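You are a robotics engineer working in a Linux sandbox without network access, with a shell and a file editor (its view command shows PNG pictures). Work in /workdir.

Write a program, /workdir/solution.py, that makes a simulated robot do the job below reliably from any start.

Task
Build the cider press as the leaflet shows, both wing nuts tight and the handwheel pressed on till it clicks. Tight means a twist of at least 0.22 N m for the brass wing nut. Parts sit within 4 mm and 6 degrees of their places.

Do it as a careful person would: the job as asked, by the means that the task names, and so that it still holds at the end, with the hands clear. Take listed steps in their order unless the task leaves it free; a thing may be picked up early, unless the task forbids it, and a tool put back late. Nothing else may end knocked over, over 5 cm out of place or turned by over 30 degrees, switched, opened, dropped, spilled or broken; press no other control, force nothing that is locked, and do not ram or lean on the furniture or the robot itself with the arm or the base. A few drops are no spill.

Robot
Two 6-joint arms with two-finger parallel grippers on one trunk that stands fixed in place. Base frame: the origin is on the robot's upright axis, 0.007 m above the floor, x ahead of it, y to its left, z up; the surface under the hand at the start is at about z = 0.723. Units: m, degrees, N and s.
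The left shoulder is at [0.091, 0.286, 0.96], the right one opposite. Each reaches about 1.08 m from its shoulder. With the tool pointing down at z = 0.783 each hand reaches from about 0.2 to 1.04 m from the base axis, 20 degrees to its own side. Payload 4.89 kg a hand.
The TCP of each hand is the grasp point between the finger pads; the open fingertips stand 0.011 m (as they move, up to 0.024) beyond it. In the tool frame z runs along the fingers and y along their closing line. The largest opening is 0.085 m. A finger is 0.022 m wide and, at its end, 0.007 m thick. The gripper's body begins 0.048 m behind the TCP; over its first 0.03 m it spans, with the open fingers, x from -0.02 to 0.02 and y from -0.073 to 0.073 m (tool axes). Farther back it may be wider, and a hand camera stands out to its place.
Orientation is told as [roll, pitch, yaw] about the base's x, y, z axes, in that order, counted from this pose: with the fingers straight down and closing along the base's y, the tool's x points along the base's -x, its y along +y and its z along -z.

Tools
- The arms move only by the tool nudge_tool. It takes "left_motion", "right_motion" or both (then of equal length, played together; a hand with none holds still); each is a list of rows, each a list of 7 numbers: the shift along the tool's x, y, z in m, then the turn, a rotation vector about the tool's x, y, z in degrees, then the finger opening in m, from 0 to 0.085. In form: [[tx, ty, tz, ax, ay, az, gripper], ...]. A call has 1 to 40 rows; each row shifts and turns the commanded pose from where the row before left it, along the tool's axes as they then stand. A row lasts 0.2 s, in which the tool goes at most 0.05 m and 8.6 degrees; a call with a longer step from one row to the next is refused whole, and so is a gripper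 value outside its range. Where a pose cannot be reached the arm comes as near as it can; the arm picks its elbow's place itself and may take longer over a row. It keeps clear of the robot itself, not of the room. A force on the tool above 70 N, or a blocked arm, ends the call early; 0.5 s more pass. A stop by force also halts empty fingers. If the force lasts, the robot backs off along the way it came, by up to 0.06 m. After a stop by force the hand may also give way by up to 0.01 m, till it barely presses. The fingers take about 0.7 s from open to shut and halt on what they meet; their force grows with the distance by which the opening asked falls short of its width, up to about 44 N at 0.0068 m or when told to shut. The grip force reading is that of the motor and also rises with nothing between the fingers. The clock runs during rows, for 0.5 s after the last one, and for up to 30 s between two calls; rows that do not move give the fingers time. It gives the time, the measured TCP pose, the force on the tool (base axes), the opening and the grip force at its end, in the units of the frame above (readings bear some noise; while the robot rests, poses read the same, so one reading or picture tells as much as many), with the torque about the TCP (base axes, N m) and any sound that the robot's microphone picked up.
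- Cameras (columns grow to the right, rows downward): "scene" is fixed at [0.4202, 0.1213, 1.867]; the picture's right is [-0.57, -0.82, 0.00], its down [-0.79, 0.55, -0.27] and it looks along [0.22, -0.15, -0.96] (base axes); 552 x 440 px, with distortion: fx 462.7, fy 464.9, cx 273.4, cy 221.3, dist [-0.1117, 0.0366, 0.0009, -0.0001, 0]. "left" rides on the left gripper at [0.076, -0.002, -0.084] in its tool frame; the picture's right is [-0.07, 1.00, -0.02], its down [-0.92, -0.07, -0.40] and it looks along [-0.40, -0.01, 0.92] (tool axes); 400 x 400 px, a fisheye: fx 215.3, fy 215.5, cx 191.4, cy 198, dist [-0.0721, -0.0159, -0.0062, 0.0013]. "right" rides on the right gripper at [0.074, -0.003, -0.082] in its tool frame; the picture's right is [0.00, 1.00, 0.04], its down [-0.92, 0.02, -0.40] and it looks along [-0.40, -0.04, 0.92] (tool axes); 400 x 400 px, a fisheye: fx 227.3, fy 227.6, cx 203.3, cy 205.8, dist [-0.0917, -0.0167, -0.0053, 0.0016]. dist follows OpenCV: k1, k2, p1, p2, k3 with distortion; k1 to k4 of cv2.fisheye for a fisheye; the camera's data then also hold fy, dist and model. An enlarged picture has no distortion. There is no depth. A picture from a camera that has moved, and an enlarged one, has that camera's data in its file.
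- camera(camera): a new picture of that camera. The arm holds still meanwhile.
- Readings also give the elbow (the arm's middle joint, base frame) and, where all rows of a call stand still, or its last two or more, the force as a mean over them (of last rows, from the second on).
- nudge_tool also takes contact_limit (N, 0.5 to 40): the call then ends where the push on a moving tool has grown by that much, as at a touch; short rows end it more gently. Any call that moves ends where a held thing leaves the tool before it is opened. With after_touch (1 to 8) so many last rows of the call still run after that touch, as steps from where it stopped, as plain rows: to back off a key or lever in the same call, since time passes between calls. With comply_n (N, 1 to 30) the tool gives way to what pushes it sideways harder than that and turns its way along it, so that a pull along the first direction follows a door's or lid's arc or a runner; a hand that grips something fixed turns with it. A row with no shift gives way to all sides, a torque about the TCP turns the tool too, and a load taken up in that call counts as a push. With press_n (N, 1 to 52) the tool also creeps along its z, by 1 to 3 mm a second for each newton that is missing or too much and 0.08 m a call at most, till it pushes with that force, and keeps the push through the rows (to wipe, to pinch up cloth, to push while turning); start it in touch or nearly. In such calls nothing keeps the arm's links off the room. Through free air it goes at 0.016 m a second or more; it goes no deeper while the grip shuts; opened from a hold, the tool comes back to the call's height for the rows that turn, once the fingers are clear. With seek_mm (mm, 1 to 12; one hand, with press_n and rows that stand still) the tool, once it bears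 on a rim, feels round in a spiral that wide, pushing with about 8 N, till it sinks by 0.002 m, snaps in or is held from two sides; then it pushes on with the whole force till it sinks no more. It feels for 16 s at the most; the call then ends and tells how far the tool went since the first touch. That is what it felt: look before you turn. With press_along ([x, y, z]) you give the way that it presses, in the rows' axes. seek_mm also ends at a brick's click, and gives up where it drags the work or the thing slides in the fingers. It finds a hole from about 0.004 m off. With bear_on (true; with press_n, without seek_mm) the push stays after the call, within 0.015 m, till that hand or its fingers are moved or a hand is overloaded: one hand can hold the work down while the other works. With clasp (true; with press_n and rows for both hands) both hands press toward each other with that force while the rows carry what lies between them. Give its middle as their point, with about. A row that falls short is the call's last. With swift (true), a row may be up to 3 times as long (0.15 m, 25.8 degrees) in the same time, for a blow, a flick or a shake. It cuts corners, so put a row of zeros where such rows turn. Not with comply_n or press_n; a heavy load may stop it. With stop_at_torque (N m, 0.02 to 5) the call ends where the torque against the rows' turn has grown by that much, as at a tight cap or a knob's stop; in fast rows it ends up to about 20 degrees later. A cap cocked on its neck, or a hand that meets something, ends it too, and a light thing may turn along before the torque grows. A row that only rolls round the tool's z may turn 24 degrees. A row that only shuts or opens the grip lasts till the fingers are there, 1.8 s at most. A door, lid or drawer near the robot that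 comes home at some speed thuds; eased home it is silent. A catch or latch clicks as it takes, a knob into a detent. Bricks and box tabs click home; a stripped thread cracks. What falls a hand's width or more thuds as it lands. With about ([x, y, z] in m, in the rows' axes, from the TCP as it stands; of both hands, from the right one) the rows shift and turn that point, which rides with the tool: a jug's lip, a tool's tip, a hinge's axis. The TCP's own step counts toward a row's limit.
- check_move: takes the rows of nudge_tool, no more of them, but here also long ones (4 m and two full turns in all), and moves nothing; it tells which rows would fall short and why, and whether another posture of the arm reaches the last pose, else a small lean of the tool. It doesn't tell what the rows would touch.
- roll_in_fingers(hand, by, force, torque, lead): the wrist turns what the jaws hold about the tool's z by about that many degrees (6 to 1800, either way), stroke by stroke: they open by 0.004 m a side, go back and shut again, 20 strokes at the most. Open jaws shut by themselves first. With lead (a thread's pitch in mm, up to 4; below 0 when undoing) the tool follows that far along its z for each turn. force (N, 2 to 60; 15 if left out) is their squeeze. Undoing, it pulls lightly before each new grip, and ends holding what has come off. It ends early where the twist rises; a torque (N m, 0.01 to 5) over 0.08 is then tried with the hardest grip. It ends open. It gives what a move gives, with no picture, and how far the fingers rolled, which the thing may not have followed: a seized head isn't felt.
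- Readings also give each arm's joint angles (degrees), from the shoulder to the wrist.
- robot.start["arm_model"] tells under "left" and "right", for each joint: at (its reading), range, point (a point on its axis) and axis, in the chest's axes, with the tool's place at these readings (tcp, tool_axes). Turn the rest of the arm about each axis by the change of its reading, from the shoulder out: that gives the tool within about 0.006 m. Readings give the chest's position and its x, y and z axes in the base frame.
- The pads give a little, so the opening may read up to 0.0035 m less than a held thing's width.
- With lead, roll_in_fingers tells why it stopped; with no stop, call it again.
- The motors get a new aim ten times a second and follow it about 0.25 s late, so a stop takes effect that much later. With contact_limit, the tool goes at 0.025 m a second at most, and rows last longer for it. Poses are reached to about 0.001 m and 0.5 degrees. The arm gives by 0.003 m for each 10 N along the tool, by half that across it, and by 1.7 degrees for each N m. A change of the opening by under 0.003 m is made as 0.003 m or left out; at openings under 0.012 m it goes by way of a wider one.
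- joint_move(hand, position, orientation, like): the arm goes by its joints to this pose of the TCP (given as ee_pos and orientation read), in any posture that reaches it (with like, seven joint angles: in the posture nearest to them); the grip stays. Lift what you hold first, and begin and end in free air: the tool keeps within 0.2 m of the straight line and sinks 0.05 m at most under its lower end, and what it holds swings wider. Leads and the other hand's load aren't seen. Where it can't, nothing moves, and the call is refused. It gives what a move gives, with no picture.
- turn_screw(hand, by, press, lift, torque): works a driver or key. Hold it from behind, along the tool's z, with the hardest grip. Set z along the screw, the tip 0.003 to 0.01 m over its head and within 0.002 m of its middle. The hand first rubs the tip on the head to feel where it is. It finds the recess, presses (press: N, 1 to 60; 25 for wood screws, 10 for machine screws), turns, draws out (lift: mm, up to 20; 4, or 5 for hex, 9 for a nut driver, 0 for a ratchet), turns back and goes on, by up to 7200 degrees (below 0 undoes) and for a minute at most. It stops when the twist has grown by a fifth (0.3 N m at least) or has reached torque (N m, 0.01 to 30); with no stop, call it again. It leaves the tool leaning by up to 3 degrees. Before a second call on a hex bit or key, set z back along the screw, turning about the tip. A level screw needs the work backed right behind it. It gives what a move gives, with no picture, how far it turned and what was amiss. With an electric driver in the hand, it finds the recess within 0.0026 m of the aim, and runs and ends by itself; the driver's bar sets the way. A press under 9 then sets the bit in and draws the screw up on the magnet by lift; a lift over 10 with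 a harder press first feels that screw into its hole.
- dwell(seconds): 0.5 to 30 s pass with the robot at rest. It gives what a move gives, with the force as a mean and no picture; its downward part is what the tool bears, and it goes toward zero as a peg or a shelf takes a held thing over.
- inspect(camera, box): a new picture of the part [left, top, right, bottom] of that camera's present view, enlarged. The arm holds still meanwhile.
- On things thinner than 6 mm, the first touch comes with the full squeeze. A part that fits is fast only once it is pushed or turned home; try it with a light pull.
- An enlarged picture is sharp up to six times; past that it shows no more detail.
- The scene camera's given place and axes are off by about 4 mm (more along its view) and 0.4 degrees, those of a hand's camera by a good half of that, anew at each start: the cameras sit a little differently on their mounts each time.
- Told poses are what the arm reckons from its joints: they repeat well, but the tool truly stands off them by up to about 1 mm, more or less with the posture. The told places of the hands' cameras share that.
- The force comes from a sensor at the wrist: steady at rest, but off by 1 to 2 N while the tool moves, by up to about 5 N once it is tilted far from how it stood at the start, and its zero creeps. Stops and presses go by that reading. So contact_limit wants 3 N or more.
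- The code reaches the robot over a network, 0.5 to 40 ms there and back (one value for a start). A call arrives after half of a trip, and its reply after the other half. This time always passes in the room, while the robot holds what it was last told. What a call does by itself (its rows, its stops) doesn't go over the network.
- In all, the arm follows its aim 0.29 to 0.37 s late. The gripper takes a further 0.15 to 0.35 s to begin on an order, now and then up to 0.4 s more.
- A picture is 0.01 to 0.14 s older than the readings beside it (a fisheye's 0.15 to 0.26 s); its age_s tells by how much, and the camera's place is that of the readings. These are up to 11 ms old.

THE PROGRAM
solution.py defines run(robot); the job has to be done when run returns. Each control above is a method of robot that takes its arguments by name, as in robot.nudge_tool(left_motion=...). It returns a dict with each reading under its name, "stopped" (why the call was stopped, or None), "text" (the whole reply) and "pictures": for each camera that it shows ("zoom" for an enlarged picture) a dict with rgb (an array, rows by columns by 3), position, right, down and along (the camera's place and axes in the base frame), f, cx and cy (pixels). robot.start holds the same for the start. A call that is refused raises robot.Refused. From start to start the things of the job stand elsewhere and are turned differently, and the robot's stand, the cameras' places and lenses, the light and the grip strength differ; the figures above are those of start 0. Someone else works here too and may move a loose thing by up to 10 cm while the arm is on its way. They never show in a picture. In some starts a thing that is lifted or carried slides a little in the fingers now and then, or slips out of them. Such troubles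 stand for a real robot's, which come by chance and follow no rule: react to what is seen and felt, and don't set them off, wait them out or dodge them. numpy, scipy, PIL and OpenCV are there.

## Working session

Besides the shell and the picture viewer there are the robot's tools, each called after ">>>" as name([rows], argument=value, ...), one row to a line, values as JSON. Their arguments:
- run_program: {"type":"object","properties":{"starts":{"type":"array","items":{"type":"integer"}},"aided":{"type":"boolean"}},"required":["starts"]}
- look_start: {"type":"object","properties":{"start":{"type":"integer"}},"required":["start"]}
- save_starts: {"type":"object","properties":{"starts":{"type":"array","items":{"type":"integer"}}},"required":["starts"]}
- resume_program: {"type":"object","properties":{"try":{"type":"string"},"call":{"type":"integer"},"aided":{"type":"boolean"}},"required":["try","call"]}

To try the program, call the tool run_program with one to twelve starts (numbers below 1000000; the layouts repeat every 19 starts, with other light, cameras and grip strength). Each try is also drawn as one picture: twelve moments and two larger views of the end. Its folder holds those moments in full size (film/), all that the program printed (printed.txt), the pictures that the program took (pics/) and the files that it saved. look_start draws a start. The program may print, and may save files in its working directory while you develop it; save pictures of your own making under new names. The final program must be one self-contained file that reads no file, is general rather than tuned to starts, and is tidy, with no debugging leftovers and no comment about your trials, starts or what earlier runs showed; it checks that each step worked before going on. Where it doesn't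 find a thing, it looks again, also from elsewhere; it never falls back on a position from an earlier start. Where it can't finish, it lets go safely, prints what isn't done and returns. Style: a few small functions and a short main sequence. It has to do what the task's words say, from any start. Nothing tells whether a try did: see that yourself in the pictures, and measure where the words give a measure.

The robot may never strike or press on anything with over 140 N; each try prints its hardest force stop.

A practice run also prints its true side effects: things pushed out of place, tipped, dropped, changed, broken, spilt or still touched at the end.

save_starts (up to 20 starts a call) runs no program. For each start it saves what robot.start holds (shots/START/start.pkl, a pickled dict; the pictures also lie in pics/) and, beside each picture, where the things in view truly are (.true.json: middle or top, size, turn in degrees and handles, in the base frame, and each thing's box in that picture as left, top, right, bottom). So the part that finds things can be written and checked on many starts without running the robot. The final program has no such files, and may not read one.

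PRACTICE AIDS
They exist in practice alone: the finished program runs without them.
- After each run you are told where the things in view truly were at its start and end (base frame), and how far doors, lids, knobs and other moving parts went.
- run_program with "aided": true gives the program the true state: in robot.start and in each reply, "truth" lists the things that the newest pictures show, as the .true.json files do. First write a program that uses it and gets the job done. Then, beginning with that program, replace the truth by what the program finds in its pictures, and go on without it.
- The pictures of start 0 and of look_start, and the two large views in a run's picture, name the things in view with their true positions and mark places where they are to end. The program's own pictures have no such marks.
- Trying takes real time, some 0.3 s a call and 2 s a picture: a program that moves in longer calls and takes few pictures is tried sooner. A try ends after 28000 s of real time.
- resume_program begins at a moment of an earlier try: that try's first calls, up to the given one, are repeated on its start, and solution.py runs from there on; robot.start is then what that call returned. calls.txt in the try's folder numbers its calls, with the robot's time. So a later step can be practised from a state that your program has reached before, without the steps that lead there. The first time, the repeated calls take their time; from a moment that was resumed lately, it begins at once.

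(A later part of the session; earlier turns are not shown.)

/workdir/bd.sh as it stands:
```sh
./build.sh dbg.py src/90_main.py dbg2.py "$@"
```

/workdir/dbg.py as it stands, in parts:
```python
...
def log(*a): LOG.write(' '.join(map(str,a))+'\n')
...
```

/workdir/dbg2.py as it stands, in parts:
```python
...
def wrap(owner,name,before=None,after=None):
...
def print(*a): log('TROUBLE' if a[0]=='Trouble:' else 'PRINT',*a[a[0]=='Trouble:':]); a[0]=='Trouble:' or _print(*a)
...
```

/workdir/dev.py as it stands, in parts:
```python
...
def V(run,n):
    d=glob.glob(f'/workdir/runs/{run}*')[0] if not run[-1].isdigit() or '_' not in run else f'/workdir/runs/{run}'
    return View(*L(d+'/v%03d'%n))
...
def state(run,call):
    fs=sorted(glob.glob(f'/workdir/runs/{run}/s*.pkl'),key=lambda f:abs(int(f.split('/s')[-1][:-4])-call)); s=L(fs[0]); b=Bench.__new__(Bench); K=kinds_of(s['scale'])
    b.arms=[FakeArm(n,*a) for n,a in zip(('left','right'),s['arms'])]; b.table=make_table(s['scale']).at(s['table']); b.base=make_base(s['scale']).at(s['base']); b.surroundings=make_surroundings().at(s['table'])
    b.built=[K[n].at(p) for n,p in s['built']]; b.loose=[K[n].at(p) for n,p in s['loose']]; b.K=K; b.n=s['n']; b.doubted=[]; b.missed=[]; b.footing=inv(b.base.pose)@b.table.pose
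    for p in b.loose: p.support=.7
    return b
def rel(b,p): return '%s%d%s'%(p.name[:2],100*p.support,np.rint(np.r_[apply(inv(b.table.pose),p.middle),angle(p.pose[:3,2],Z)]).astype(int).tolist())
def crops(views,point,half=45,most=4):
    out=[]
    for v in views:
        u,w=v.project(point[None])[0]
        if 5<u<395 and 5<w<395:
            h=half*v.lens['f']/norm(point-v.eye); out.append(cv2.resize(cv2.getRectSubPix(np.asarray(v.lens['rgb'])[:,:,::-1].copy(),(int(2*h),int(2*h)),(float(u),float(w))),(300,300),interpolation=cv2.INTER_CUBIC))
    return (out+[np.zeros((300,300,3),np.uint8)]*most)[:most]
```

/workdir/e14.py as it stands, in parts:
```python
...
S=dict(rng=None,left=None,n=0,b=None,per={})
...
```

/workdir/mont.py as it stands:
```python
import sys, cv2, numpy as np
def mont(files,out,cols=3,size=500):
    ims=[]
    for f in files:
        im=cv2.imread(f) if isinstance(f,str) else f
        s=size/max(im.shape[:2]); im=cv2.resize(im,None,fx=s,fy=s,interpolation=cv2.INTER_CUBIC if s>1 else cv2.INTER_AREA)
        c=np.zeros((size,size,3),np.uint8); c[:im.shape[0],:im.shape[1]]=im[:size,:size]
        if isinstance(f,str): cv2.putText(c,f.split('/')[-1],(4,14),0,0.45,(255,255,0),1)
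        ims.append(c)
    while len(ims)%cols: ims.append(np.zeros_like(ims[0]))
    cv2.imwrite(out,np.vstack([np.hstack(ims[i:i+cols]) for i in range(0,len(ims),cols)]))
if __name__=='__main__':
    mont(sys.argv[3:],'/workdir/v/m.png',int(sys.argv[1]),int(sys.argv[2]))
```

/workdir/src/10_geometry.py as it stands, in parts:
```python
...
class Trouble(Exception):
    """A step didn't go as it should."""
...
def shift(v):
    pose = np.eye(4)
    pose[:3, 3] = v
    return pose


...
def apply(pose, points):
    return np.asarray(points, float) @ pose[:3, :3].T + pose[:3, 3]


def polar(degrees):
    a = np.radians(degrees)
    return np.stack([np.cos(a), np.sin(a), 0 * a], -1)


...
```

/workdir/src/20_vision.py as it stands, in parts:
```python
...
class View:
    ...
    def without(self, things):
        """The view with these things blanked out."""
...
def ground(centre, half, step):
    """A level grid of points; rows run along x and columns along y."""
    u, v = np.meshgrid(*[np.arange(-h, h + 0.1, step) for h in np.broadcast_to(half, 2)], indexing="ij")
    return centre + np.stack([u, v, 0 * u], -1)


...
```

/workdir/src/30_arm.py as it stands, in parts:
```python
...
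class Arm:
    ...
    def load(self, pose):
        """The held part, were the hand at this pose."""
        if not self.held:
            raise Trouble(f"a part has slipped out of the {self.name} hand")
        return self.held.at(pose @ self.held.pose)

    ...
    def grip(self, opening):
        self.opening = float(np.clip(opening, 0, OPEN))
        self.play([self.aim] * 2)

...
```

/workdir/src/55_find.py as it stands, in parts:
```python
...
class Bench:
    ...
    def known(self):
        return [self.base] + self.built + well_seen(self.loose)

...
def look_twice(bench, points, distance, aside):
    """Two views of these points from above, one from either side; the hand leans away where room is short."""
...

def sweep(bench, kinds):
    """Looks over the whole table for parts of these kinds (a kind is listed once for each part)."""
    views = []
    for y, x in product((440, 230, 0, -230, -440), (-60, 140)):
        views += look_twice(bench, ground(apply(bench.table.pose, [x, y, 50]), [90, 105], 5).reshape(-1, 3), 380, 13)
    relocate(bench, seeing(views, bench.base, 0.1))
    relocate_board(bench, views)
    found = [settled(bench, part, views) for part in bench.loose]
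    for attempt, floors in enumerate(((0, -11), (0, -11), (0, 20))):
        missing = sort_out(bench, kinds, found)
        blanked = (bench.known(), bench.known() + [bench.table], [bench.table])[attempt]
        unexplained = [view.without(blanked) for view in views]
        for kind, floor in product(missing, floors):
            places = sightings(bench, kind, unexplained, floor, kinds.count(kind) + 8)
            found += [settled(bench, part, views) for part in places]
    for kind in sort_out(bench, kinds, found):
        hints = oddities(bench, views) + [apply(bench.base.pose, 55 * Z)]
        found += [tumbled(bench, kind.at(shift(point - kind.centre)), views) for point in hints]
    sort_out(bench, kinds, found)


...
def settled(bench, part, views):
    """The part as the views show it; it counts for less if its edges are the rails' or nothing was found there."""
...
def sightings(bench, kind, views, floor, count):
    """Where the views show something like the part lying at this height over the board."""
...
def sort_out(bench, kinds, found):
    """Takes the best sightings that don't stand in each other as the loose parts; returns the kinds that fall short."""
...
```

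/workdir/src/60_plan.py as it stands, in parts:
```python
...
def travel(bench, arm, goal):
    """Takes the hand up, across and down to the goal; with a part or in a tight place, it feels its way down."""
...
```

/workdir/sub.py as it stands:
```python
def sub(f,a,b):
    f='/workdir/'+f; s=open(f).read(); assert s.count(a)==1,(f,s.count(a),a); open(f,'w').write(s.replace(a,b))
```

```bash
cd /workdir && cat dev.py dbg.py dbg2.py e14.py e15.py; cat lg3.sh; cat t12.py; ls runs | tail -20
```

```text
import glob, pickle, sys
for _f in sorted(glob.glob('/workdir/src/[0-8]*.py')): exec(compile(open(_f).read(),_f,'exec'))
np.set_printoptions(precision=2,suppress=True,linewidth=170)
def L(f): return pickle.load(open(f if f.endswith('.pkl') else f+'.pkl','rb'))
def draw(v,outlines,k=2,gamma=1,cols=((255,0,255),(255,255,0),(0,255,0),(0,0,255))):
    im=cv2.resize((255*(np.asarray(v.lens['rgb'])/255)**gamma).astype(np.uint8)[:,:,::-1],None,fx=k,fy=k,interpolation=cv2.INTER_CUBIC)
    if isinstance(outlines,np.ndarray): outlines=[outlines]
    for i,E in enumerate(outlines):
        for u,w in np.clip(v.project(E[:,:3]),-5000,5000): cv2.circle(im,(int(((u+.5)*k-.5)*16),int(((w+.5)*k-.5)*16)),16,cols[i%len(cols)],-1,cv2.LINE_AA,4)
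    return im
from mont import mont
def V(run,n):
    d=glob.glob(f'/workdir/runs/{run}*')[0] if not run[-1].isdigit() or '_' not in run else f'/workdir/runs/{run}'
    return View(*L(d+'/v%03d'%n))
def sheet(run,ns,cols=5,size=380):
    ims=[]
    for n in ns:
        im=np.asarray(V(run,n).lens['rgb'])[:,:,::-1].copy(); cv2.putText(im,str(n),(4,16),0,.6,(255,255,0),2); ims.append(im)
    mont(ims,'/workdir/v/m.png',cols,size)
def vray(v,u,w): return unit(v.pose[:3,:3]@[(u-v.lens['cx'])/v.lens['f'],(w-v.lens['cy'])/v.lens['f'],1])
def tri(obs):
    A=np.zeros((3,3));b=np.zeros(3)
    for v,u,w in obs:
        d=vray(v,u,w); M=np.eye(3)-np.outer(d,d); A+=M; b+=M@v.eye
    return np.linalg.solve(A,b)
def onz(v,u,w,z): d=vray(v,u,w); return v.eye+d*(z-v.eye[2])/d[2]
def ortho(v,o,ex,ey,half,n=600,grid=5,c=(0,0),gamma=.7):
    a=(np.arange(n)+.5)/n*2*half-half; U,W=np.meshgrid(a+c[0],-a+c[1])
    im=cv2.remap((255*(np.asarray(v.lens['rgb'])/255)**gamma).astype(np.uint8)[:,:,::-1].copy(),v.project(o+U[...,None]*ex+W[...,None]*ey).astype(np.float32),None,cv2.INTER_CUBIC)
    if not grid: return im
    ov=im.copy(); ks=range(-60,61); q=lambda k:(int(round((k*grid-c[0]+half)/2/half*n-.5)),int(round((c[1]-k*grid+half)/2/half*n-.5)))
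    for k in ks: cv2.line(ov,(q(k)[0],0),(q(k)[0],n),(255,255,0),1); cv2.line(ov,(0,q(k)[1]),(n,q(k)[1]),(255,255,0),1)
    im=cv2.addWeighted(im,.75,ov,.25,0)
    for k in ks: cv2.putText(im,'%g'%(k*grid),(q(k)[0]-8,10),0,.35,(255,255,255),1); cv2.putText(im,'%g'%(k*grid),(0,q(k)[1]+3),0,.35,(255,255,255),1)
    return im
class FakeArm(Arm):
    def __init__(s,name,fix,mount,lens):
        s.name=name; s.side=1 if name=='left' else -1; s.shoulder=np.array([60,420*s.side,960]); s.home=shift([350,320*s.side,1130])@DOWN
        s.at=s.aim=s.home; s.width=s.opening=85; s.held=None; s.fix,s.mount,s.lens=fix,mount,lens
def kinds_of(scale): return {k.name:k for k in (f(scale) for f in (make_hoop,make_plate,make_stave,make_top_hoop,make_beam,make_nut,make_wheel))}
def state(run,call):
    fs=sorted(glob.glob(f'/workdir/runs/{run}/s*.pkl'),key=lambda f:abs(int(f.split('/s')[-1][:-4])-call)); s=L(fs[0]); b=Bench.__new__(Bench); K=kinds_of(s['scale'])
    b.arms=[FakeArm(n,*a) for n,a in zip(('left','right'),s['arms'])]; b.table=make_table(s['scale']).at(s['table']); b.base=make_base(s['scale']).at(s['base']); b.surroundings=make_surroundings().at(s['table'])
    b.built=[K[n].at(p) for n,p in s['built']]; b.loose=[K[n].at(p) for n,p in s['loose']]; b.K=K; b.n=s['n']; b.doubted=[]; b.missed=[]; b.footing=inv(b.base.pose)@b.table.pose
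    for p in b.loose: p.support=.7
    return b
def rel(b,p): return '%s%d%s'%(p.name[:2],100*p.support,np.rint(np.r_[apply(inv(b.table.pose),p.middle),angle(p.pose[:3,2],Z)]).astype(int).tolist())
def crops(views,point,half=45,most=4):
    out=[]
    for v in views:
        u,w=v.project(point[None])[0]
        if 5<u<395 and 5<w<395:
            h=half*v.lens['f']/norm(point-v.eye); out.append(cv2.resize(cv2.getRectSubPix(np.asarray(v.lens['rgb'])[:,:,::-1].copy(),(int(2*h),int(2*h)),(float(u),float(w))),(300,300),interpolation=cv2.INTER_CUBIC))
    return (out+[np.zeros((300,300,3),np.uint8)]*most)[:most]
import pickle, time
_n=[0]; _zoom=zoom
def zoom(robot,camera,lens,pose,fix,points,margin):
    v=_zoom(robot,camera,lens,pose,fix,points,margin); _n[0]+=1; v.n=_n[0]
    pickle.dump((v.lens,fix),open('v%03d.pkl'%_n[0],'wb')); return v
LOG=open('log.txt','w',buffering=1)
np.set_printoptions(precision=2,suppress=True,linewidth=200)
def log(*a): LOG.write(' '.join(map(str,a))+'\n')
def show(arm,tag=''):
    l=arm.reply; log(tag,'t',l['t'],arm.at[:3,3],l[arm.name+'_orientation'],'F',arm.force,'T',arm.torque,'w',round(arm.width,1),l[arm.name+'_finger_force'],(l['stopped'] or '')[11:90],{k:v for k,v in l.items() if not k.startswith(('left_','right_','chest','left joints','right joints','stopped')) and k not in ('text','t','stopped','pictures','truth','arm_model') and 'stopped' not in k} or '')
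def truth(rep,name,near=None):
    ts=[t for t in rep.get('truth',[]) if name in t['name']]
    if near is not None: ts=sorted(ts,key=lambda t:norm(np.array(t['centre'])*1000-near))[:1]
    return [(t['centre'],t['yaw'],t['tilt']) for t in ts]
def box_outline(half,eye,spacing=4):
    out=[]
    for k in range(3):
        i,j=(k+1)%3,(k+2)%3
        for a,b in product((-1,1),repeat=2):
            if a*eye[i]>half[i] or b*eye[j]>half[j]:
                c=np.zeros(3); c[i]=a*half[i]; c[j]=b*half[j]; d=np.eye(3)[k]*half[k]
                out.append(line(c-d,c+d,6 if half[k]<8 else 10))
    return np.vstack(out)
def resumed(robot):
    arms=[]
    for n,(ring,scale,fix,mount,lens) in zip(('left','right'),CAL):
        robot.start.setdefault('pictures',{})[n]=dict(lens,rgb=np.zeros((400,400,3)))
        a=Arm(robot,n); a.ring,a.scale,a.fix,a.mount=ring,scale,fix,mount; arms.append(a)
    return arms
import traceback
FITS=[]; _quiet=[0]; _t0=time.time()
def wrap(owner,name,before=None,after=None):
    f=owner[name] if isinstance(owner,dict) else getattr(owner,name)
    def g(*a,**k):
        if before: before(*a,**k)
        r=f(*a,**k)
        if after: after(r,*a,**k)
        return r
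    if isinstance(owner,dict): owner[name]=g
    else: setattr(owner,name,g)
G=globals(); nm=lambda p:getattr(p,'name','base')
def caller(): return next(f.name for f in traceback.extract_stack()[::-1] if f.name not in ('g','caller','<lambda>','<listcomp>','<genexpr>','move','play','go','roll','grip') and not f.name.startswith('_'))
def _ov(v,o): pickle.dump((v.project(o[:,:3]),0),open('o%03d.pkl'%v.n,'ab'))
def _ref(r,self,views,spread,reaches,others=(),pivot=None):
    c=caller()
    if c not in ('take','sweep'): return
    pv=shift(self.middle) if pivot is None else pivot
    log('  fit',c,views[0].n,'sup %.2f'%r.support,untwist(inv(pv)@r.pose@inv(self.pose)@pv).round(1)[[0,1,5]])
    if c=='take': _ov(views[0],r.outline(views[0],others))
wrap(Shape,'refined',after=_ref)
_last=[0]
wrap(G,'look_twice',after=lambda r,*a:_last.__setitem__(0,r))
def _ex(r,b,p):
    log('  exam',_n[0]-1,'sup %.2f'%r.support,(r.middle-p.middle).round(1),'tilt %.0f'%angle(r.pose[:3,2],Z))
    for v in _last[0]: _ov(v,r.outline(v,b.cover(r)))
wrap(G,'examine',after=_ex)
_b=[0]
wrap(G,'relocate',before=lambda b,v:_b.__setitem__(0,b.base.pose),after=lambda r,b,v:log('  base sup %.2f'%b.base.support,untwist(inv(_b[0])@b.base.pose).round(1)[[0,1,5]]))
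_seated=seated
def seated(b,step,views,least):
    p=_seated(b,step,views,0); log('  seated',views[0].n,p.name[:5],'sup %.2f/%.2f'%(p.support,least),untwist(inv(b.base.pose@step.seat)@p.pose).round(1))
    for v in views: _ov(v,p.outline(v,b.cover()))
    return p if p.support>=least else None
_h=[None]
def _m0(b,a):
    _h[0]=a.held and a.held.pose
    if a.held: pickle.dump((a.name,a.held.name,a.held.pose,a.width,_calls[0]),open('m%03d.pkl'%(_n[0]+1),'wb'))
_v=[]
wrap(Arm,'look',after=lambda v,*a:(_v.append(v),_v.__delitem__(slice(0,-2))))
def _m1(e,b,a):
    o=a.load(a.at).outline(_v[0],b.cover()); _ov(_v[0],o); _ov(_v[1],a.load(a.at).outline(_v[1],b.cover()))
    log('  meas',_n[0]-1,'err',e[:3,3].round(1),'held',untwist(a.held.pose@inv(_h[0])).round(1),'%.2f'%support(_v[0],o))
wrap(G,'measure',before=_m0,after=_m1)
_print=print
def print(*a): log('TROUBLE' if a[0]=='Trouble:' else 'PRINT',*a[a[0]=='Trouble:':]); a[0]=='Trouble:' or _print(*a)
_calls=[0]
def _pl(r,arm,poses,**o):
    c=caller(); l=arm.reply; odd=[k[:40] for k in l if 'reach' in k or 'clear' in k or 'short' in k]
    why='' if not r else 'touch' if 'as much as was asked' in r else r[r.find(')')+2:][:50]
    if (o and c!='take') or r or odd or l.get('heard') or (c=='take' and arm.opening==0) or (c=='twist_home' and abs(arm.torque[2])>.38): log('  mv',c,arm.name[0],'#%d'%_calls[0],arm.at[:3,3].round(1),'dz %.1f'%(arm.at-poses[-1])[2,3],'F',arm.force,'Tz',arm.torque[2],'w %.1f'%arm.width,why,l.get('heard',''),*odd)
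wrap(Arm,'play',after=_pl)
def _state(bench,tag):
    pickle.dump(dict(scale=bench.base.scale,table=bench.table.pose,base=bench.base.pose,built=[(p.name,p.pose) for p in bench.built],loose=[(p.name,p.pose) for p in bench.loose],arms=[(a.fix,a.mount,dict(a.lens,rgb=None)) for a in bench.arms],n=_n[0]),open('s%03d.pkl'%_calls[0],'wb'))
def _plan(r,bench,parts,goal,fair):
    m,final=r
    if not m: return log(' plan none',len(parts))
    a,c=m.start@m.grip.pose,m.goal@m.grip.pose
    if len(parts)==1: log(' plan',m.arm.name,'c%.0f w%d/%d tilt %.0f/%.0f spin %.0f/%.0f'%(m.cost,m.grip.width,m.grip.opening,angle(a[:3,2],-Z),angle(c[:3,2],-Z),m.arm.spin(a),m.arm.spin(c)),'from',untwist(inv(bench.table.pose)@m.start).round(),'FINAL' if final else untwist(inv(bench.table.pose)@m.goal).round())
wrap(G,'plan',after=_plan)
wrap(G,'opening_up',after=lambda m,b,p:m and log(' opening',m.arm.name,'c%.0f'%m.cost,(inv(b.base.pose)@m.start)[:2,3].round(),(inv(b.table.pose)@m.goal)[:2,3].round()))
wrap(G,'tease',before=lambda b,p:log(' tease',way_into_open(b,p).round()))
wrap(G,'carry',before=lambda b,s,f:(log('STEP',len(b.built),s.kind.name,'call',_calls[0],'real %.0f'%(time.time()-_t0)),_state(b,'')))
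wrap(G,'sweep',before=lambda b,k:_state(b,''),after=lambda r,b,k:log('SWEEP',_n[0]-19,len(b.loose),'of',len(k),' '.join('%s%d%s'%(p.name[:2],100*p.support,np.rint(np.r_[apply(inv(b.table.pose),p.middle),angle(p.pose[:3,2],Z)]).astype(int).tolist()) for p in b.loose[::-1] if p.support<.62 or angle(p.pose[:3,2],Z)>15 or p.name[0]=='w')))
class Counted:
    def __init__(s,r): s._r=r
    def __getattr__(s,n):
        f=getattr(s._r,n)
        if n in ('start','Refused'): return f
        def g(*a,**k): _calls[0]+=1; return f(*a,**k)
        return g
_run=run
def run(robot):
    try: _run(Counted(robot))
    except Exception as e: log(traceback.format_exc()); _print('CRASH',repr(e)[:200])
    finally: log('END real %.0f'%(time.time()-_t0))
# stress test: drops parts at random moments of a carry
S=dict(rng=None,left=None,n=0,b=None,per={})
RATE={'oak stave':.25,'wing nut':.2}; MOST=7
def _tk(r,bench,move):
    S['b']=bench; S['rng']=S['rng'] or np.random.default_rng(int(bench.base.pose[0,3]*100)); S['left']=None
    n=move.part.name; k=len(bench.built)
    if move.cost and S['n']<MOST and S['per'].get(k,0)<1 and S['rng'].random()<RATE.get(n,.5):
        S['left']=int(S['rng'].integers(3,30))
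wrap(G,'take',after=_tk)
_order=Arm.order
def _dropping(arm,control,**a):
    key=arm.name+'_motion'; names=[f.name for f in traceback.extract_stack()]
    if S['left'] is not None and arm.held and key in a and ('travel' in names or 'leave_edge' in names):
        rows=a[key]
        if 'contact_limit' in a: S['left']=min(S['left'],0) if S['rng'].random()<.3 else 999
        if S['left']<len(rows):
            k=S['left']; S['left']=None; S['n']+=1; S['per'][len(S['b'].built)]=1
            w=min(arm.width+7,85)/1000; rows=rows[:k]+[r[:6]+[w] for r in (rows[k:]+[[0]*7]*4)[:4]]
            name=arm.held.name; _order(arm,control,**{key:rows})
            log('DROP',name,apply(inv(S['b'].base.pose),arm.load(arm.at).middle).round())
            _order(arm,control,**{key:[[0]*7]})
            arm.reply=dict(arm.reply,stopped='TEST left the tool'); return
        S['left']-=len(rows)
    _order(arm,control,**a)
Arm.order=_dropping
# with e14: also drops late staves into the basket
RATE={'oak stave':0,'wing nut':.3,'black foot hoop':0.3,'drain plate':0.3,'steel top hoop':.9,'screw beam':.7}; MOST=9
def _le(r,bench,arm):
    k=len(bench.built)
    if k in (11,13) and not S['per'].get(k):
        S['per'][k]=1; p=apply(bench.base.pose,np.r_[S['rng'].uniform(-30,10),S['rng'].uniform(-30,30),255])
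        up,down=Room(bench).route(arm,arm.ascent(shift(p-arm.load(arm.aim).middle)@arm.aim,0)[0],15)
        arm.go(*up); S['left']=max(len(arm.path(arm.aim,down[0],45))-3,0); travel(bench,arm,down[0]); arm.grip(30); raise Trouble('TEST left')
wrap(G,'leave_edge',after=_le)
#!/bin/bash
# only the steps with troubles, drops, teases, detours, and the sweeps
grep -v "fit \|base sup\|  meas\|mv seat\|  seated\|^  File\|^    \|mv tighten\|mv twist\|mv press_home\|TEST left" /workdir/runs/$1/log.txt | grep -v "mv travel.*w [0-9.]*  $" | sed -e 's/#[0-9]* \[[^]]*\]//' -e 's/F \[.*Tz [^ ]*//' -e 's/spin [^ ]*//' -e 's/ real [0-9]*//' -e 's/\(exam [0-9]* sup [0-9.]*\) \[[^]]*\]/\1/' -e 's/\. / /g' -e 's/\.\]/]/g' -e "s/the fingers didn't get the.*/MISS/" -e 's/; the commanded.*//' -e 's/ mv / /' | tr -s ' ' | awk '/^STEP|^SWEEP/{printf "\n"} {printf "%s|", $0}' | grep "SWEEP\|TROUBLE\|DROP\|tease\|set_down" | cut -c1-${2:-250}
from t10 import *
exec(open('src/90_main.py').read())
class R: pass
def bench_of(s):
    B,sc,views,tr=load(s); r=R(); r.start=pickle.load(open('shots/0/start.pkl','rb')); b=Bench(r)
    b.base,b.table=make_base(sc).at(B),make_table(sc).at(B); b.surroundings=make_surroundings().at(B); steps=leaflet(b)
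    import dev
    try: b.loose=[next(st.kind for st in steps if st.kind.name==n).at(p) for n,p in L(f'v/loose{s}')]
    except Exception:
        it=iter([views]+[[]]*20); dev.look_twice=lambda *a:next(it); t=time.time(); sweep(b,[st.kind for st in steps]); print('sweep %.0f s'%(time.time()-t),len(b.loose),[int(100*p.support) for p in b.loose[-4:]],[(int(100*p.support),apply(inv(B),p.middle).round(),90-angle(p.pose[:3,:3].T,Z).round()) for p in named(b.loose,'wing nut')])
        pickle.dump([(p.name,p.pose) for p in b.loose],open(f'v/loose{s}.pkl','wb'))
    above = np.array([B @ shift(55 * polar(a) + 136 * Z) @ DOWN for a in range(0, 360, 10)])
    pull = min(np.min([a.stretch(above) for a in b.arms], 0).max() - STRETCH + 15, 38)
    if pull>12: b.base=b.base.at(B@shift(-pull*X))
    return b,steps
def desc(m): 
    a,c=m.start@m.grip.pose,m.goal@m.grip.pose
    return '%s%s c%.0f w%d t%.0f/%.0f'%(m.part.name[:2],m.arm.name[0].upper(),m.cost,m.grip.width,angle(a[:3,2],-Z),angle(c[:3,2],-Z))
if __name__=='__main__':
  for s in map(int,sys.argv[1:]):
    b,steps=bench_of(s); out=[]
    for st in steps:
        for k in range(4):
            t=time.time()
            try: m,final=plan(b,named(b.loose,st.kind.name),b.base.pose@st.seat,(35,35,45,65)[k])
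            except (Trouble,IndexError) as e: out.append('FAIL '+str(e)); break
            if final:
                a=m.arm; a.aim=a.at=m.start@m.grip.pose; a.width=m.grip.width; a.held=m.part.at(inv(m.grip.pose)); b.loose.remove(m.part); a.go=lambda *g,**k:out.append('%d'%((g[-1]-a.aim)[2,3])); leave_edge(b,a); b.loose.append(m.part); a.held=None; a.width=85; a.at=a.home
            out+=[] if m.cost<12 and final else [desc(m)+('' if final else ' REST')+(' %.0fs'%(time.time()-t) if time.time()-t>2 else '')]; b.loose.remove(m.part); (b.built if final else b.loose).append(m.part.at(frame(m.goal[:3,3],Z,m.goal[:3,0]) if angle(m.goal[:3,2],Z)<30 else m.goal))
            if final: break
    print(s,b.base.pose[:2,3].round(),' | '.join(out),flush=True)
026_start108
027_start102
027_start108
028_start105
028_start108
029_start111
029_start112
029_start113
029_start114
029_start115
029_start116
030_start114
031_start117
031_start118
031_start119
031_start120
032_start121
032_start122
032_start123
032_start124
```

```bash
cd /workdir && export OMP_NUM_THREADS=1 && cat > t45.py <<'E'
from dev import *
import dev
run='032_start124'
b=state(run,490); views=[V(run,n) for n in range(173,193)]
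P=apply(b.table.pose,[86,-119,4])
k=b.K['oak stave']
for name,blank in (('known',b.known()),('known+table',b.known()+[b.table]),('table',[b.table])):
    un=[v.without(blank) for v in views]
    for floor in (0,):
        s=[p for p in sightings(b,k,un,floor,10)]
        print(name,len(s),[(rel(b,p),rel(b,settled(b,p,views))) for p in s if norm(p.middle-P)<60])
mont(crops(views,P,90,6),'v/m.png',3,300)
E
python3 t45.py
```

```text
known 30 []
known+table 30 [('oa0[74, -141, 49, 0]', 'oa12[75, -142, 48, 1]'), ('oa0[85, -137, 10, 90]', 'oa22[85, -137, 10, 89]'), ('oa0[84, -146, 10, 90]', 'oa10[83, -146, 12, 87]'), ('oa0[84, -160, 10, 90]', 'oa16[84, -160, 10, 85]'), ('oa0[85, -172, 10, 90]', 'oa16[85, -170, 11, 92]')]
table 30 []
```

View /workdir/v/m.png

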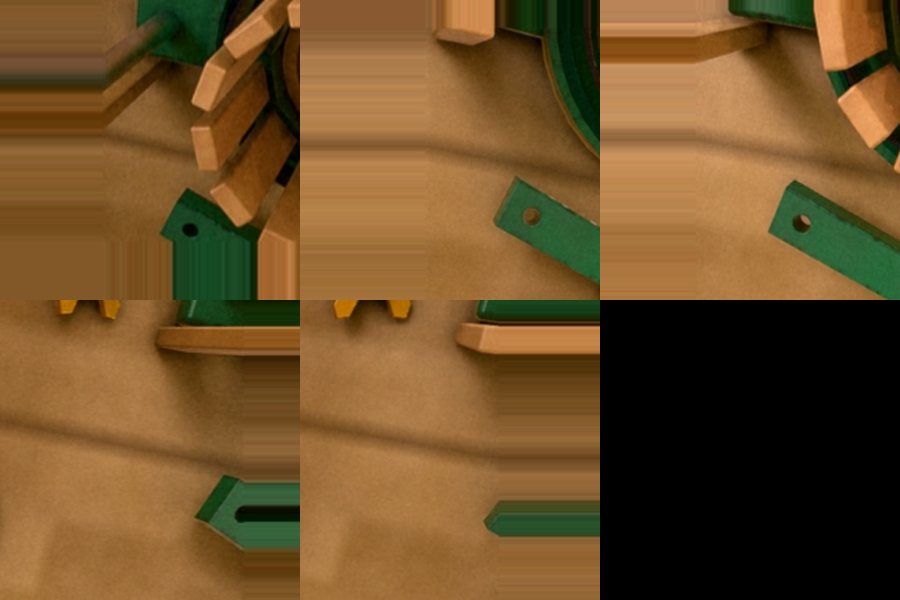

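```bash
cd /workdir && export OMP_NUM_THREADS=1 && sed -i 's/\[86,-119,4\]/[30,-110,15]/' t45.py && python3 t45.py; ./lg3.sh 032_start124 330
```

```text
known 30 []
known+table 30 []
table 30 []
SWEEP 13 19 of 19 wi61[20, -181, 8, 91] oa59[-83, -304, 49, 0] wi74[-54, 443, -3, 91] bl60[94, 438, 11, 7]|
STEP 9 oak stave call 271| exam 96 sup 0.80 tilt 0| plan right c7 w10/22 tilt 0/0 from [-65 194 -1 0 0 -91] FINAL| take r dz 0.6 w 9.6 | leave_edge r dz 1.3 w 0.0 the held thing left the tool|TROUBLE the right hand was stopped in row 6 (right hand): the held thing left the tool|
SWEEP 99 10 of 10 wi70[19, -177, 8, 91] wi76[-53, 444, -4, 89]|
STEP 11 oak stave call 375| exam 133 sup 0.90 tilt 0| plan right c7 w10/22 tilt 0/0 from [ -65 -194 -0 0 0 -87] FINAL| take r dz 0.4 w 9.6 |DROP oak stave [ 27 -111 254]| travel r dz -0.6 w 0.0 EST left the tool |
SWEEP 136 8 of 8 wi68[19, -177, 7, 91] wi75[-53, 444, -4, 90]|
STEP 13 oak stave call 476| exam 170 sup 0.87 tilt 0| plan right c8 w10/22 tilt 0/0 from [ -83 -304 -1 0 0 -88] FINAL| take r dz -0.2 w 9.6 |DROP oak stave [ 12 -18 254]| travel r dz -1.3 w 0.0 EST left the tool |
SWEEP 173 6 of 6 oa60[-57, -225, 25, 87] wi66[19, -177, 7, 91] wi74[-54, 444, -3, 89]|
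STEP 13 oak stave call 533| exam 193 sup 0.54 tilt 90| plan right c27 w10/22 tilt 45/45 from [ -64 -174 24 69 -70 70] [ -60 375 0 -0 -0 -105]| take r dz 0.0 w 0.0 |TROUBLE MISS|
SWEEP 196 6 of 6 oa55[-65, -273, 10, 93] wi67[19, -177, 7, 91] wi75[-53, 443, -4, 89]|
STEP 13 oak stave call 585| exam 216 sup 0.61 tilt 88| plan right c67 w10/22 tilt 44/45 from [ -65 -322 10 -70 65 67] [-60 375 0 0 0 75]|TROUBLE the oak stave isn't where it was|
SWEEP 219 6 of 6 oa57[-60, -221, 3, 90] wi66[19, -177, 8, 91] wi75[-53, 443, -4, 89]|
STEP 13 oak stave call 636| exam 239 sup 0.61 tilt 90| plan none 1| tease [15 0 0]| tease r dz 34.5 w 0.0 touch | tease r dz 0.1 w 0.0 |
STEP 13 oak stave call 645| exam 241 sup 0.53 tilt 85| plan none 1| tease [15 0 0]| tease r dz 32.2 w 0.0 touch | tease r dz 0.2 w 0.0 |
STEP 13 oak stave call 654|TROUBLE the oak stave isn't where it was|
SWEEP 245 6 of 6 oa48[-22, 221, 51, 9] wi69[19, -177, 8, 92] wi75[-53, 444, -4, 89]|
STEP 13 oak stave call 704|TROUBLE the oak stave isn't where it was|
SWEEP 269 6 of 6 wi64[19, -177, 7, 91] oa53[-19, -222, 46, 3] wi74[-54, 444, -3, 89]|
STEP 13 oak stave call 750| exam 289 sup 0.46 tilt 2| plan right c8 w10/22 tilt 2/0 from [ -17 -230 -2 1 -2 -92] FINAL|TROUBLE the oak stave isn't where it was|
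SWEEP 292 6 of 6 wi65[19, -177, 7, 91] oa53[-18, -224, 51, 6] wi74[-53, 443, -4, 89]|
STEP 13 oak stave call 800| exam 312 sup 0.51 tilt 10| plan right c9 w10/22 tilt 10/0 from [ -8 -238 3 -11 -1 88] FINAL| take r dz -0.2 w 0.0 |TROUBLE MISS|
SWEEP 315 6 of 6 oa62[-65, -229, 13, 91] wi69[19, -177, 8, 92] wi75[-53, 444, -4, 89]|
STEP 13 oak stave call 853| exam 335 sup 0.61 tilt 92| plan right c29 w10/22 tilt 28/60 from [ -64 -175 19 66 71 -75] [-60 375 0 0 0 45]| take r dz 0.1 w 0.0 |TROUBLE MISS|
SWEEP 338 6 of 6 oa55[-66, -232, 9, 88] wi67[19, -177, 8, 91] wi74[-53, 443, -4, 88]|
STEP 13 oak stave call 905| exam 358 sup 0.58 tilt 90| plan right c37 w10/22 tilt 45/45 from [ -71 -185 14 70 -68 68] [ -60 375 0 -0 -0 -105]| take r dz 2.6 w 22.4 touch |TROUBLE MISS|
SWEEP 361 6 of 6 oa52[-75, -227, 19, 93] wi67[19, -177, 8, 91] wi75[-53, 444, -4, 89]|
STEP 13 oak stave call 956| exam 381 sup 0.62 tilt 90| plan right c28 w10/22 tilt 45/45 from [ -71 -175 21 69 -70 70] [ -60 375 0 -0 -0 -105]| tease [60 0 0]| tease r dz 6.8 w 0.0 touch | tease r dz 0.1 w 0.0 |
STEP 13 oak stave call 965| exam 383 sup 0.57 tilt 90| plan right c28 w10/22 tilt 45/45 from [ -10 -173 21 66 -73 73] [ -60 375 0 -0 -0 -105]| take r dz 0.2 w 0.0 |TROUBLE MISS|
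SWEEP 386 6 of 6 oa54[-65, -270, 12, 94] wi65[19, -177, 7, 92] wi75[-53, 443, -4, 89]|
STEP 13 oak stave call 1019| exam 406 sup 0.54 tilt 91| plan right c31 w10/22 tilt 44/45 from [ -58 -218 17 65 -74 75] [ -60 375 0 -0 -0 -105]|TROUBLE the oak stave isn't where it was|
SWEEP 409 6 of 6 oa67[-66, -237, 24, 89] wi67[19, -177, 8, 91] wi74[-53, 443, -4, 89]|
STEP 13 oak stave call 1069| exam 429 sup 0.62 tilt 92| plan right c24 w10/22 tilt 48/40 from [ -65 -189 26 68 68 -70] [-60 375 0 0 0 75]| take r dz 0.0 w 0.0 |TROUBLE MISS|
SWEEP 432 6 of 6 oa57[-56, -236, 25, 91] wi67[19, -177, 8, 91] wi74[-53, 443, -3, 89]|
STEP 13 oak stave call 1121| exam 452 sup 0.50 tilt 90| plan right c24 w10/22 tilt 50/40 from [ -59 -187 39 70 69 -68] [-60 375 0 0 0 75]|TROUBLE the oak stave isn't where it was|
SWEEP 455 6 of 6 oa60[-9, -273, 14, 85] wi64[19, -177, 8, 91] wi76[-53, 443, -5, 89]|
STEP 13 oak stave call 1171| exam 475 sup 0.61 tilt 82| plan none 1| tease [15 0 0]| tease r dz 15.4 w 0.0 touch | tease r dz 0.4 w 0.0 |
STEP 13 oak stave call 1180| exam 477 sup 0.59 tilt 79| plan none 1| tease [15 0 0]| tease r dz 15.1 w 0.0 touch | tease r dz -0.2 w 0.0 |
STEP 13 oak stave call 1189| exam 479 sup 0.45 tilt 79| plan none 1| tease [15 0 0]| tease r dz 24.2 w 0.0 touch | tease r dz -0.3 w 0.0 |
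STEP 13 oak stave call 1198|TROUBLE the oak stave isn't where it was|
SWEEP 483 6 of 6 oa53[-13, -274, 18, 87] wi63[19, -177, 7, 91] wi76[-53, 444, -4, 89]|
STEP 13 oak stave call 1244| exam 503 sup 0.62 tilt 83| plan right c31 w10/22 tilt 23/60 from [ -8 -324 7 -61 -68 -76] [ 65 -240 0 -0 -0 -165]| take r dz -0.7 w 4.5 |TROUBLE MISS|
SWEEP 506 6 of 6 oa58[-13, -274, 18, 86] wi68[19, -177, 8, 91] wi76[-54, 443, -3, 89]|
STEP 13 oak stave call 1297| exam 526 sup 0.62 tilt 85| plan right c29 w10/22 tilt 30/60 from [ -6 -324 17 -71 -54 -57] [ -60 375 0 -0 -0 -135]| take r dz -0.2 w 0.0 |TROUBLE MISS|
SWEEP 529 6 of 6 wi67[19, -177, 7, 92] wi74[-53, 443, -4, 90] oa79[86, -119, 4, 90]|
STEP 13 oak stave call 1350| exam 549 sup 0.85 tilt 90| plan right c100 w21/33 tilt 1/0 from [ 37 -122 4 -70 67 -67] [ 17 -343 5 -76 58 -58]| take r dz -0.3 w 20.8 | set_down r dz 3.2 w 20.8 touch |
STEP 13 oak stave call 1363| exam 552 sup 0.87 tilt 89| plan right c41 w21/33 tilt 31/60 from [ 113 -317 4 77 -58 -59] [ -60 -375 0 -0 -0 -135]| take r dz -0.1 w 20.8 | set_down r dz 3.5 w 20.8 touch |
STEP 14 steel top hoop call 1398| exam 562 sup 0.73 tilt 8| plan right c11 w17/29 tilt 8/0 from [ -6 -438 -4 8 1 -14] FINAL| take r dz 0.0 w 16.3 |DROP steel top hoop [ 52 -399 213]| travel r dz -0.4 w 0.0 EST left the tool |
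SWEEP 565 5 of 5 wi68[19, -177, 8, 91] wi74[-53, 444, -4, 89]|
STEP 15 screw beam call 1476| exam 592 sup 0.67 tilt 0| plan right c14 w26/38 tilt 10/10 from [145 24 -1 -0 -0 70] FINAL| take r dz -0.4 w 26.4 | travel r dz -64.5 w 0.0 the held thing left the tool|TROUBLE the right hand was stopped in row 6 (right hand): the held thing left the tool|
SWEEP 595 4 of 4 wi69[19, -177, 7, 92] wi75[-54, 443, -3, 89]|
STEP 16 wing nut call 1551| exam 622 sup 0.91 tilt 90| plan right c31 w10/22 tilt 20/53 from [ 9 -179 8 -86 51 -79] [ 62 241 3 -14 18 -104]| take r dz 0.1 w 9.9 | set_down r dz 3.5 w 9.9 touch |
STEP 17 wing nut call 1662| exam 633 sup 0.94 tilt 90| plan left c35 w10/22 tilt 30/45 from [-52 433 -3 -90 -7 7] [ -63 -372 3 -10 24 -133]| take l dz 0.4 w 10.4 | set_down l dz 5.4 w 10.4 touch |
STEP 17 wing nut call 1675| exam 636 sup 0.63 tilt 0| plan right c10 w4/16 tilt 0/0 from [ -64 -372 -0 -0 0 39] FINAL| take r dz -0.0 w 3.5 |DROP wing nut [ 57 -372 56]| leave_edge r dz -0.0 w 0.0 EST left the tool |
SWEEP 639 2 of 2 wi71[3, -376, 10, 1]|
```

View /workdir/v/m.png

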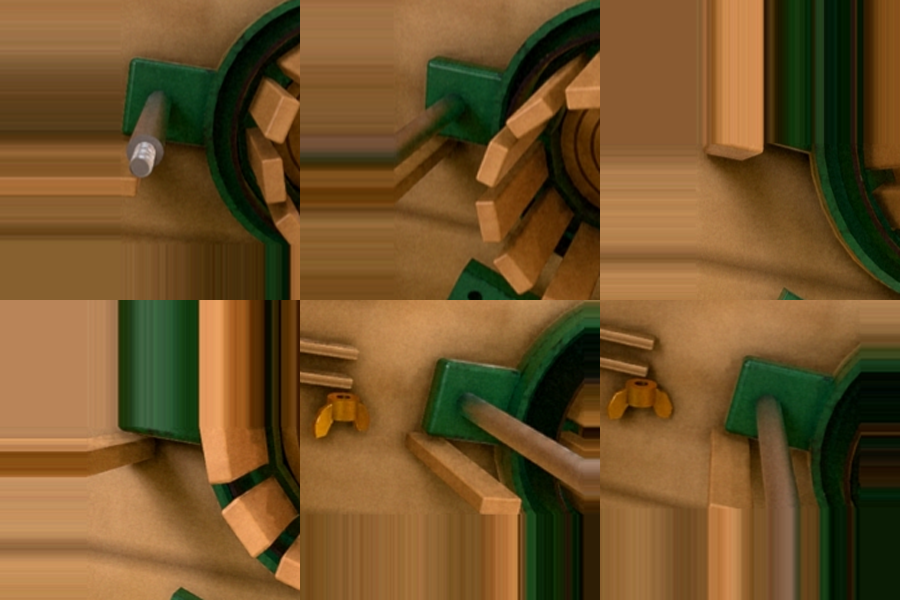

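```bash
cd /workdir && export OMP_NUM_THREADS=1 && cat sub.py && python3 - <<'E'
from sub import sub
sub('src/55_find.py','''def sweep(bench, kinds):
    """Looks over the whole table for parts of these kinds (a kind is listed once for each part)."""
    views = []
    for y, x in product((440, 230, 0, -230, -440), (-60, 140)):
        views += look_twice(bench, ground(apply(bench.table.pose, [x, y, 50]), [90, 105], 5).reshape(-1, 3), 380, 13)
''','''def overview(bench, ys, xs):
    """Views of the patches of the table round these points."""
    patches = [ground(apply(bench.table.pose, [x, y, 50]), [90, 105], 5).reshape(-1, 3) for y, x in product(ys, xs)]
    return [view for patch in patches for view in look_twice(bench, patch, 380, 13)]


def sweep(bench, kinds):
    """Looks over the whole table for parts of these kinds (a kind is listed once for each part)."""
    views = overview(bench, (440, 230, 0, -230, -440), (-60, 140))
''')
sub('src/55_find.py','''        missing = sort_out(bench, kinds, found)
        blanked =''','''        missing = sort_out(bench, kinds, found)
        if missing and attempt == 1:
            views += overview(bench, (-330, -165, 0, 165, 330), [40])
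        blanked =''')
E
cat e11.py | head -60; cat e12.py | head -40
```

```text
def sub(f,a,b):
    f='/workdir/'+f; s=open(f).read(); assert s.count(a)==1,(f,s.count(a),a); open(f,'w').write(s.replace(a,b))
DROP=[0]; _play=Arm.play; RNG=[0]
def _dropping(arm,poses,**o):
    names=[f.name for f in traceback.extract_stack()]
    if DROP[0] and arm.held and 'seat' in names and DROP[0] in names:
        k=max(1,int(len(poses)*RNG[0].uniform(0.35 if DROP[0]=='travel' else 0.1,.95))); DROP[0]=0
        _play(arm,poses[:k]); log('DROP',k,len(poses),apply(inv(B[0].base.pose),arm.load(arm.at).middle).round()); arm.opening=arm.width+8; _play(arm,(poses+poses[-1:]*3)[k:k+2]); arm.held=None; return 'dropping (test)'
    return _play(arm,poses,**o)
Arm.play=_dropping
B=[0]; _fit_part=fit_part; seen=set(); tries={}; _build=build
def build(b,s): _build(b,s); _build(b,s)
def flip_plate(bench):
    p=examine(bench,named(bench.loose,'drain plate')[0])
    m=best_move(bench,[p],[g for g in p.grips if g.firm],spare_places(bench,p,p.floored(turn(105*X))),150)
    if m: take(bench,m); bench.loose.remove(p); set_down(bench,m); bench.loose.pop(); raise Trouble('flipped (test)')
def fit_part(bench,step,count):
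    B[0]=bench; n=len(bench.built); RNG[0]=RNG[0] or np.random.default_rng(int(bench.base.pose[0,3]*10))
    if n==14: raise RuntimeError('test over')
    tries[n]=tries.get(n,0)+1
    if n==1 and tries[n]>3: return bench.built.append(step.kind.at(bench.base.pose@step.seat))
    if tries[n]>5: raise RuntimeError('stuck')
    if n not in seen:
        seen.add(n)
        if n==1: flip_plate(bench)
        elif n not in (3,5,7): DROP[0]='leave_edge' if n in (2,6) else 'travel'
    return _fit_part(bench,step,count)
def build(bench,steps):
    kinds=[s.kind for s in steps]; sweep(bench,kinds)
    for n in (1,18,14,15):
        K=steps[n].kind; goal=bench.base.pose@steps[n].seat; log('STEP flip',K.name)
        with reported():
            p=examine(bench,named(bench.loose,K.name)[0])
            m=best_move(bench,[p],[g for g in p.grips if g.firm or n==14],spare_places(bench,p,p.floored(turn({1:105,18:105,14:100,15:70}[n]*X))),200)
            if not m: log('cannot flip'); continue
            take(bench,m); bench.loose.remove(p); set_down(bench,m); bench.loose.pop()
        for rounds in range(3):
          free_hands(bench); sweep(bench,kinds)
          with reported():
            for fair in (35,35,45):
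                log('STEP',K.name); p=examine(bench,named(bench.loose,K.name)[0])
                if p.pose[2,2]>.95: break
                m,final=plan(bench,[p],goal,fair)
                if final: break
                if not m: tease(bench,p); continue
                take(bench,m); bench.loose.remove(p); set_down(bench,m)
            break
```

```bash
cd /workdir && cat > e16.py <<'E'
# with e14: early drops of staves near the rails, late staves let go inside the basket; ends after the staves
RATE={'oak stave':.45,'wing nut':0,'black foot hoop':0,'drain plate':0}; MOST=4
def _tk2(r,bench,move):
    if S['left'] is not None: S['left']=int(S['rng'].integers(2,9))
    if len(bench.built)>10: S['left']=None
wrap(G,'take',after=_tk2)
def _le(r,bench,arm):
    k=len(bench.built)
    if k in (11,13) and not S['per'].get(k):
        S['per'][k]=1; p=apply(bench.base.pose,S['rng'].uniform(20,36)*polar(S['rng'].uniform(100,260))+S['rng'].uniform(110,150)*Z)
        travel(bench,arm,shift(p-arm.load(arm.aim).middle)@arm.aim); arm.grip(30); arm.held=None; log('DROP in basket'); raise Trouble('TEST left')
wrap(G,'leave_edge',after=_le)
_build=build
def build(b,steps): _build(b,steps[:14]+steps[14:])
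_fp=fit_part
def fit_part(bench,step,count):
    if step.kind.name=='screw beam': raise RuntimeError('test over')
    S['f']=S.get('f',0)+1
    if S['f']>32: raise RuntimeError('stuck')
    return _fp(bench,step,count)
E
./bd.sh e14.py e16.py
```

```text
(no output)
```

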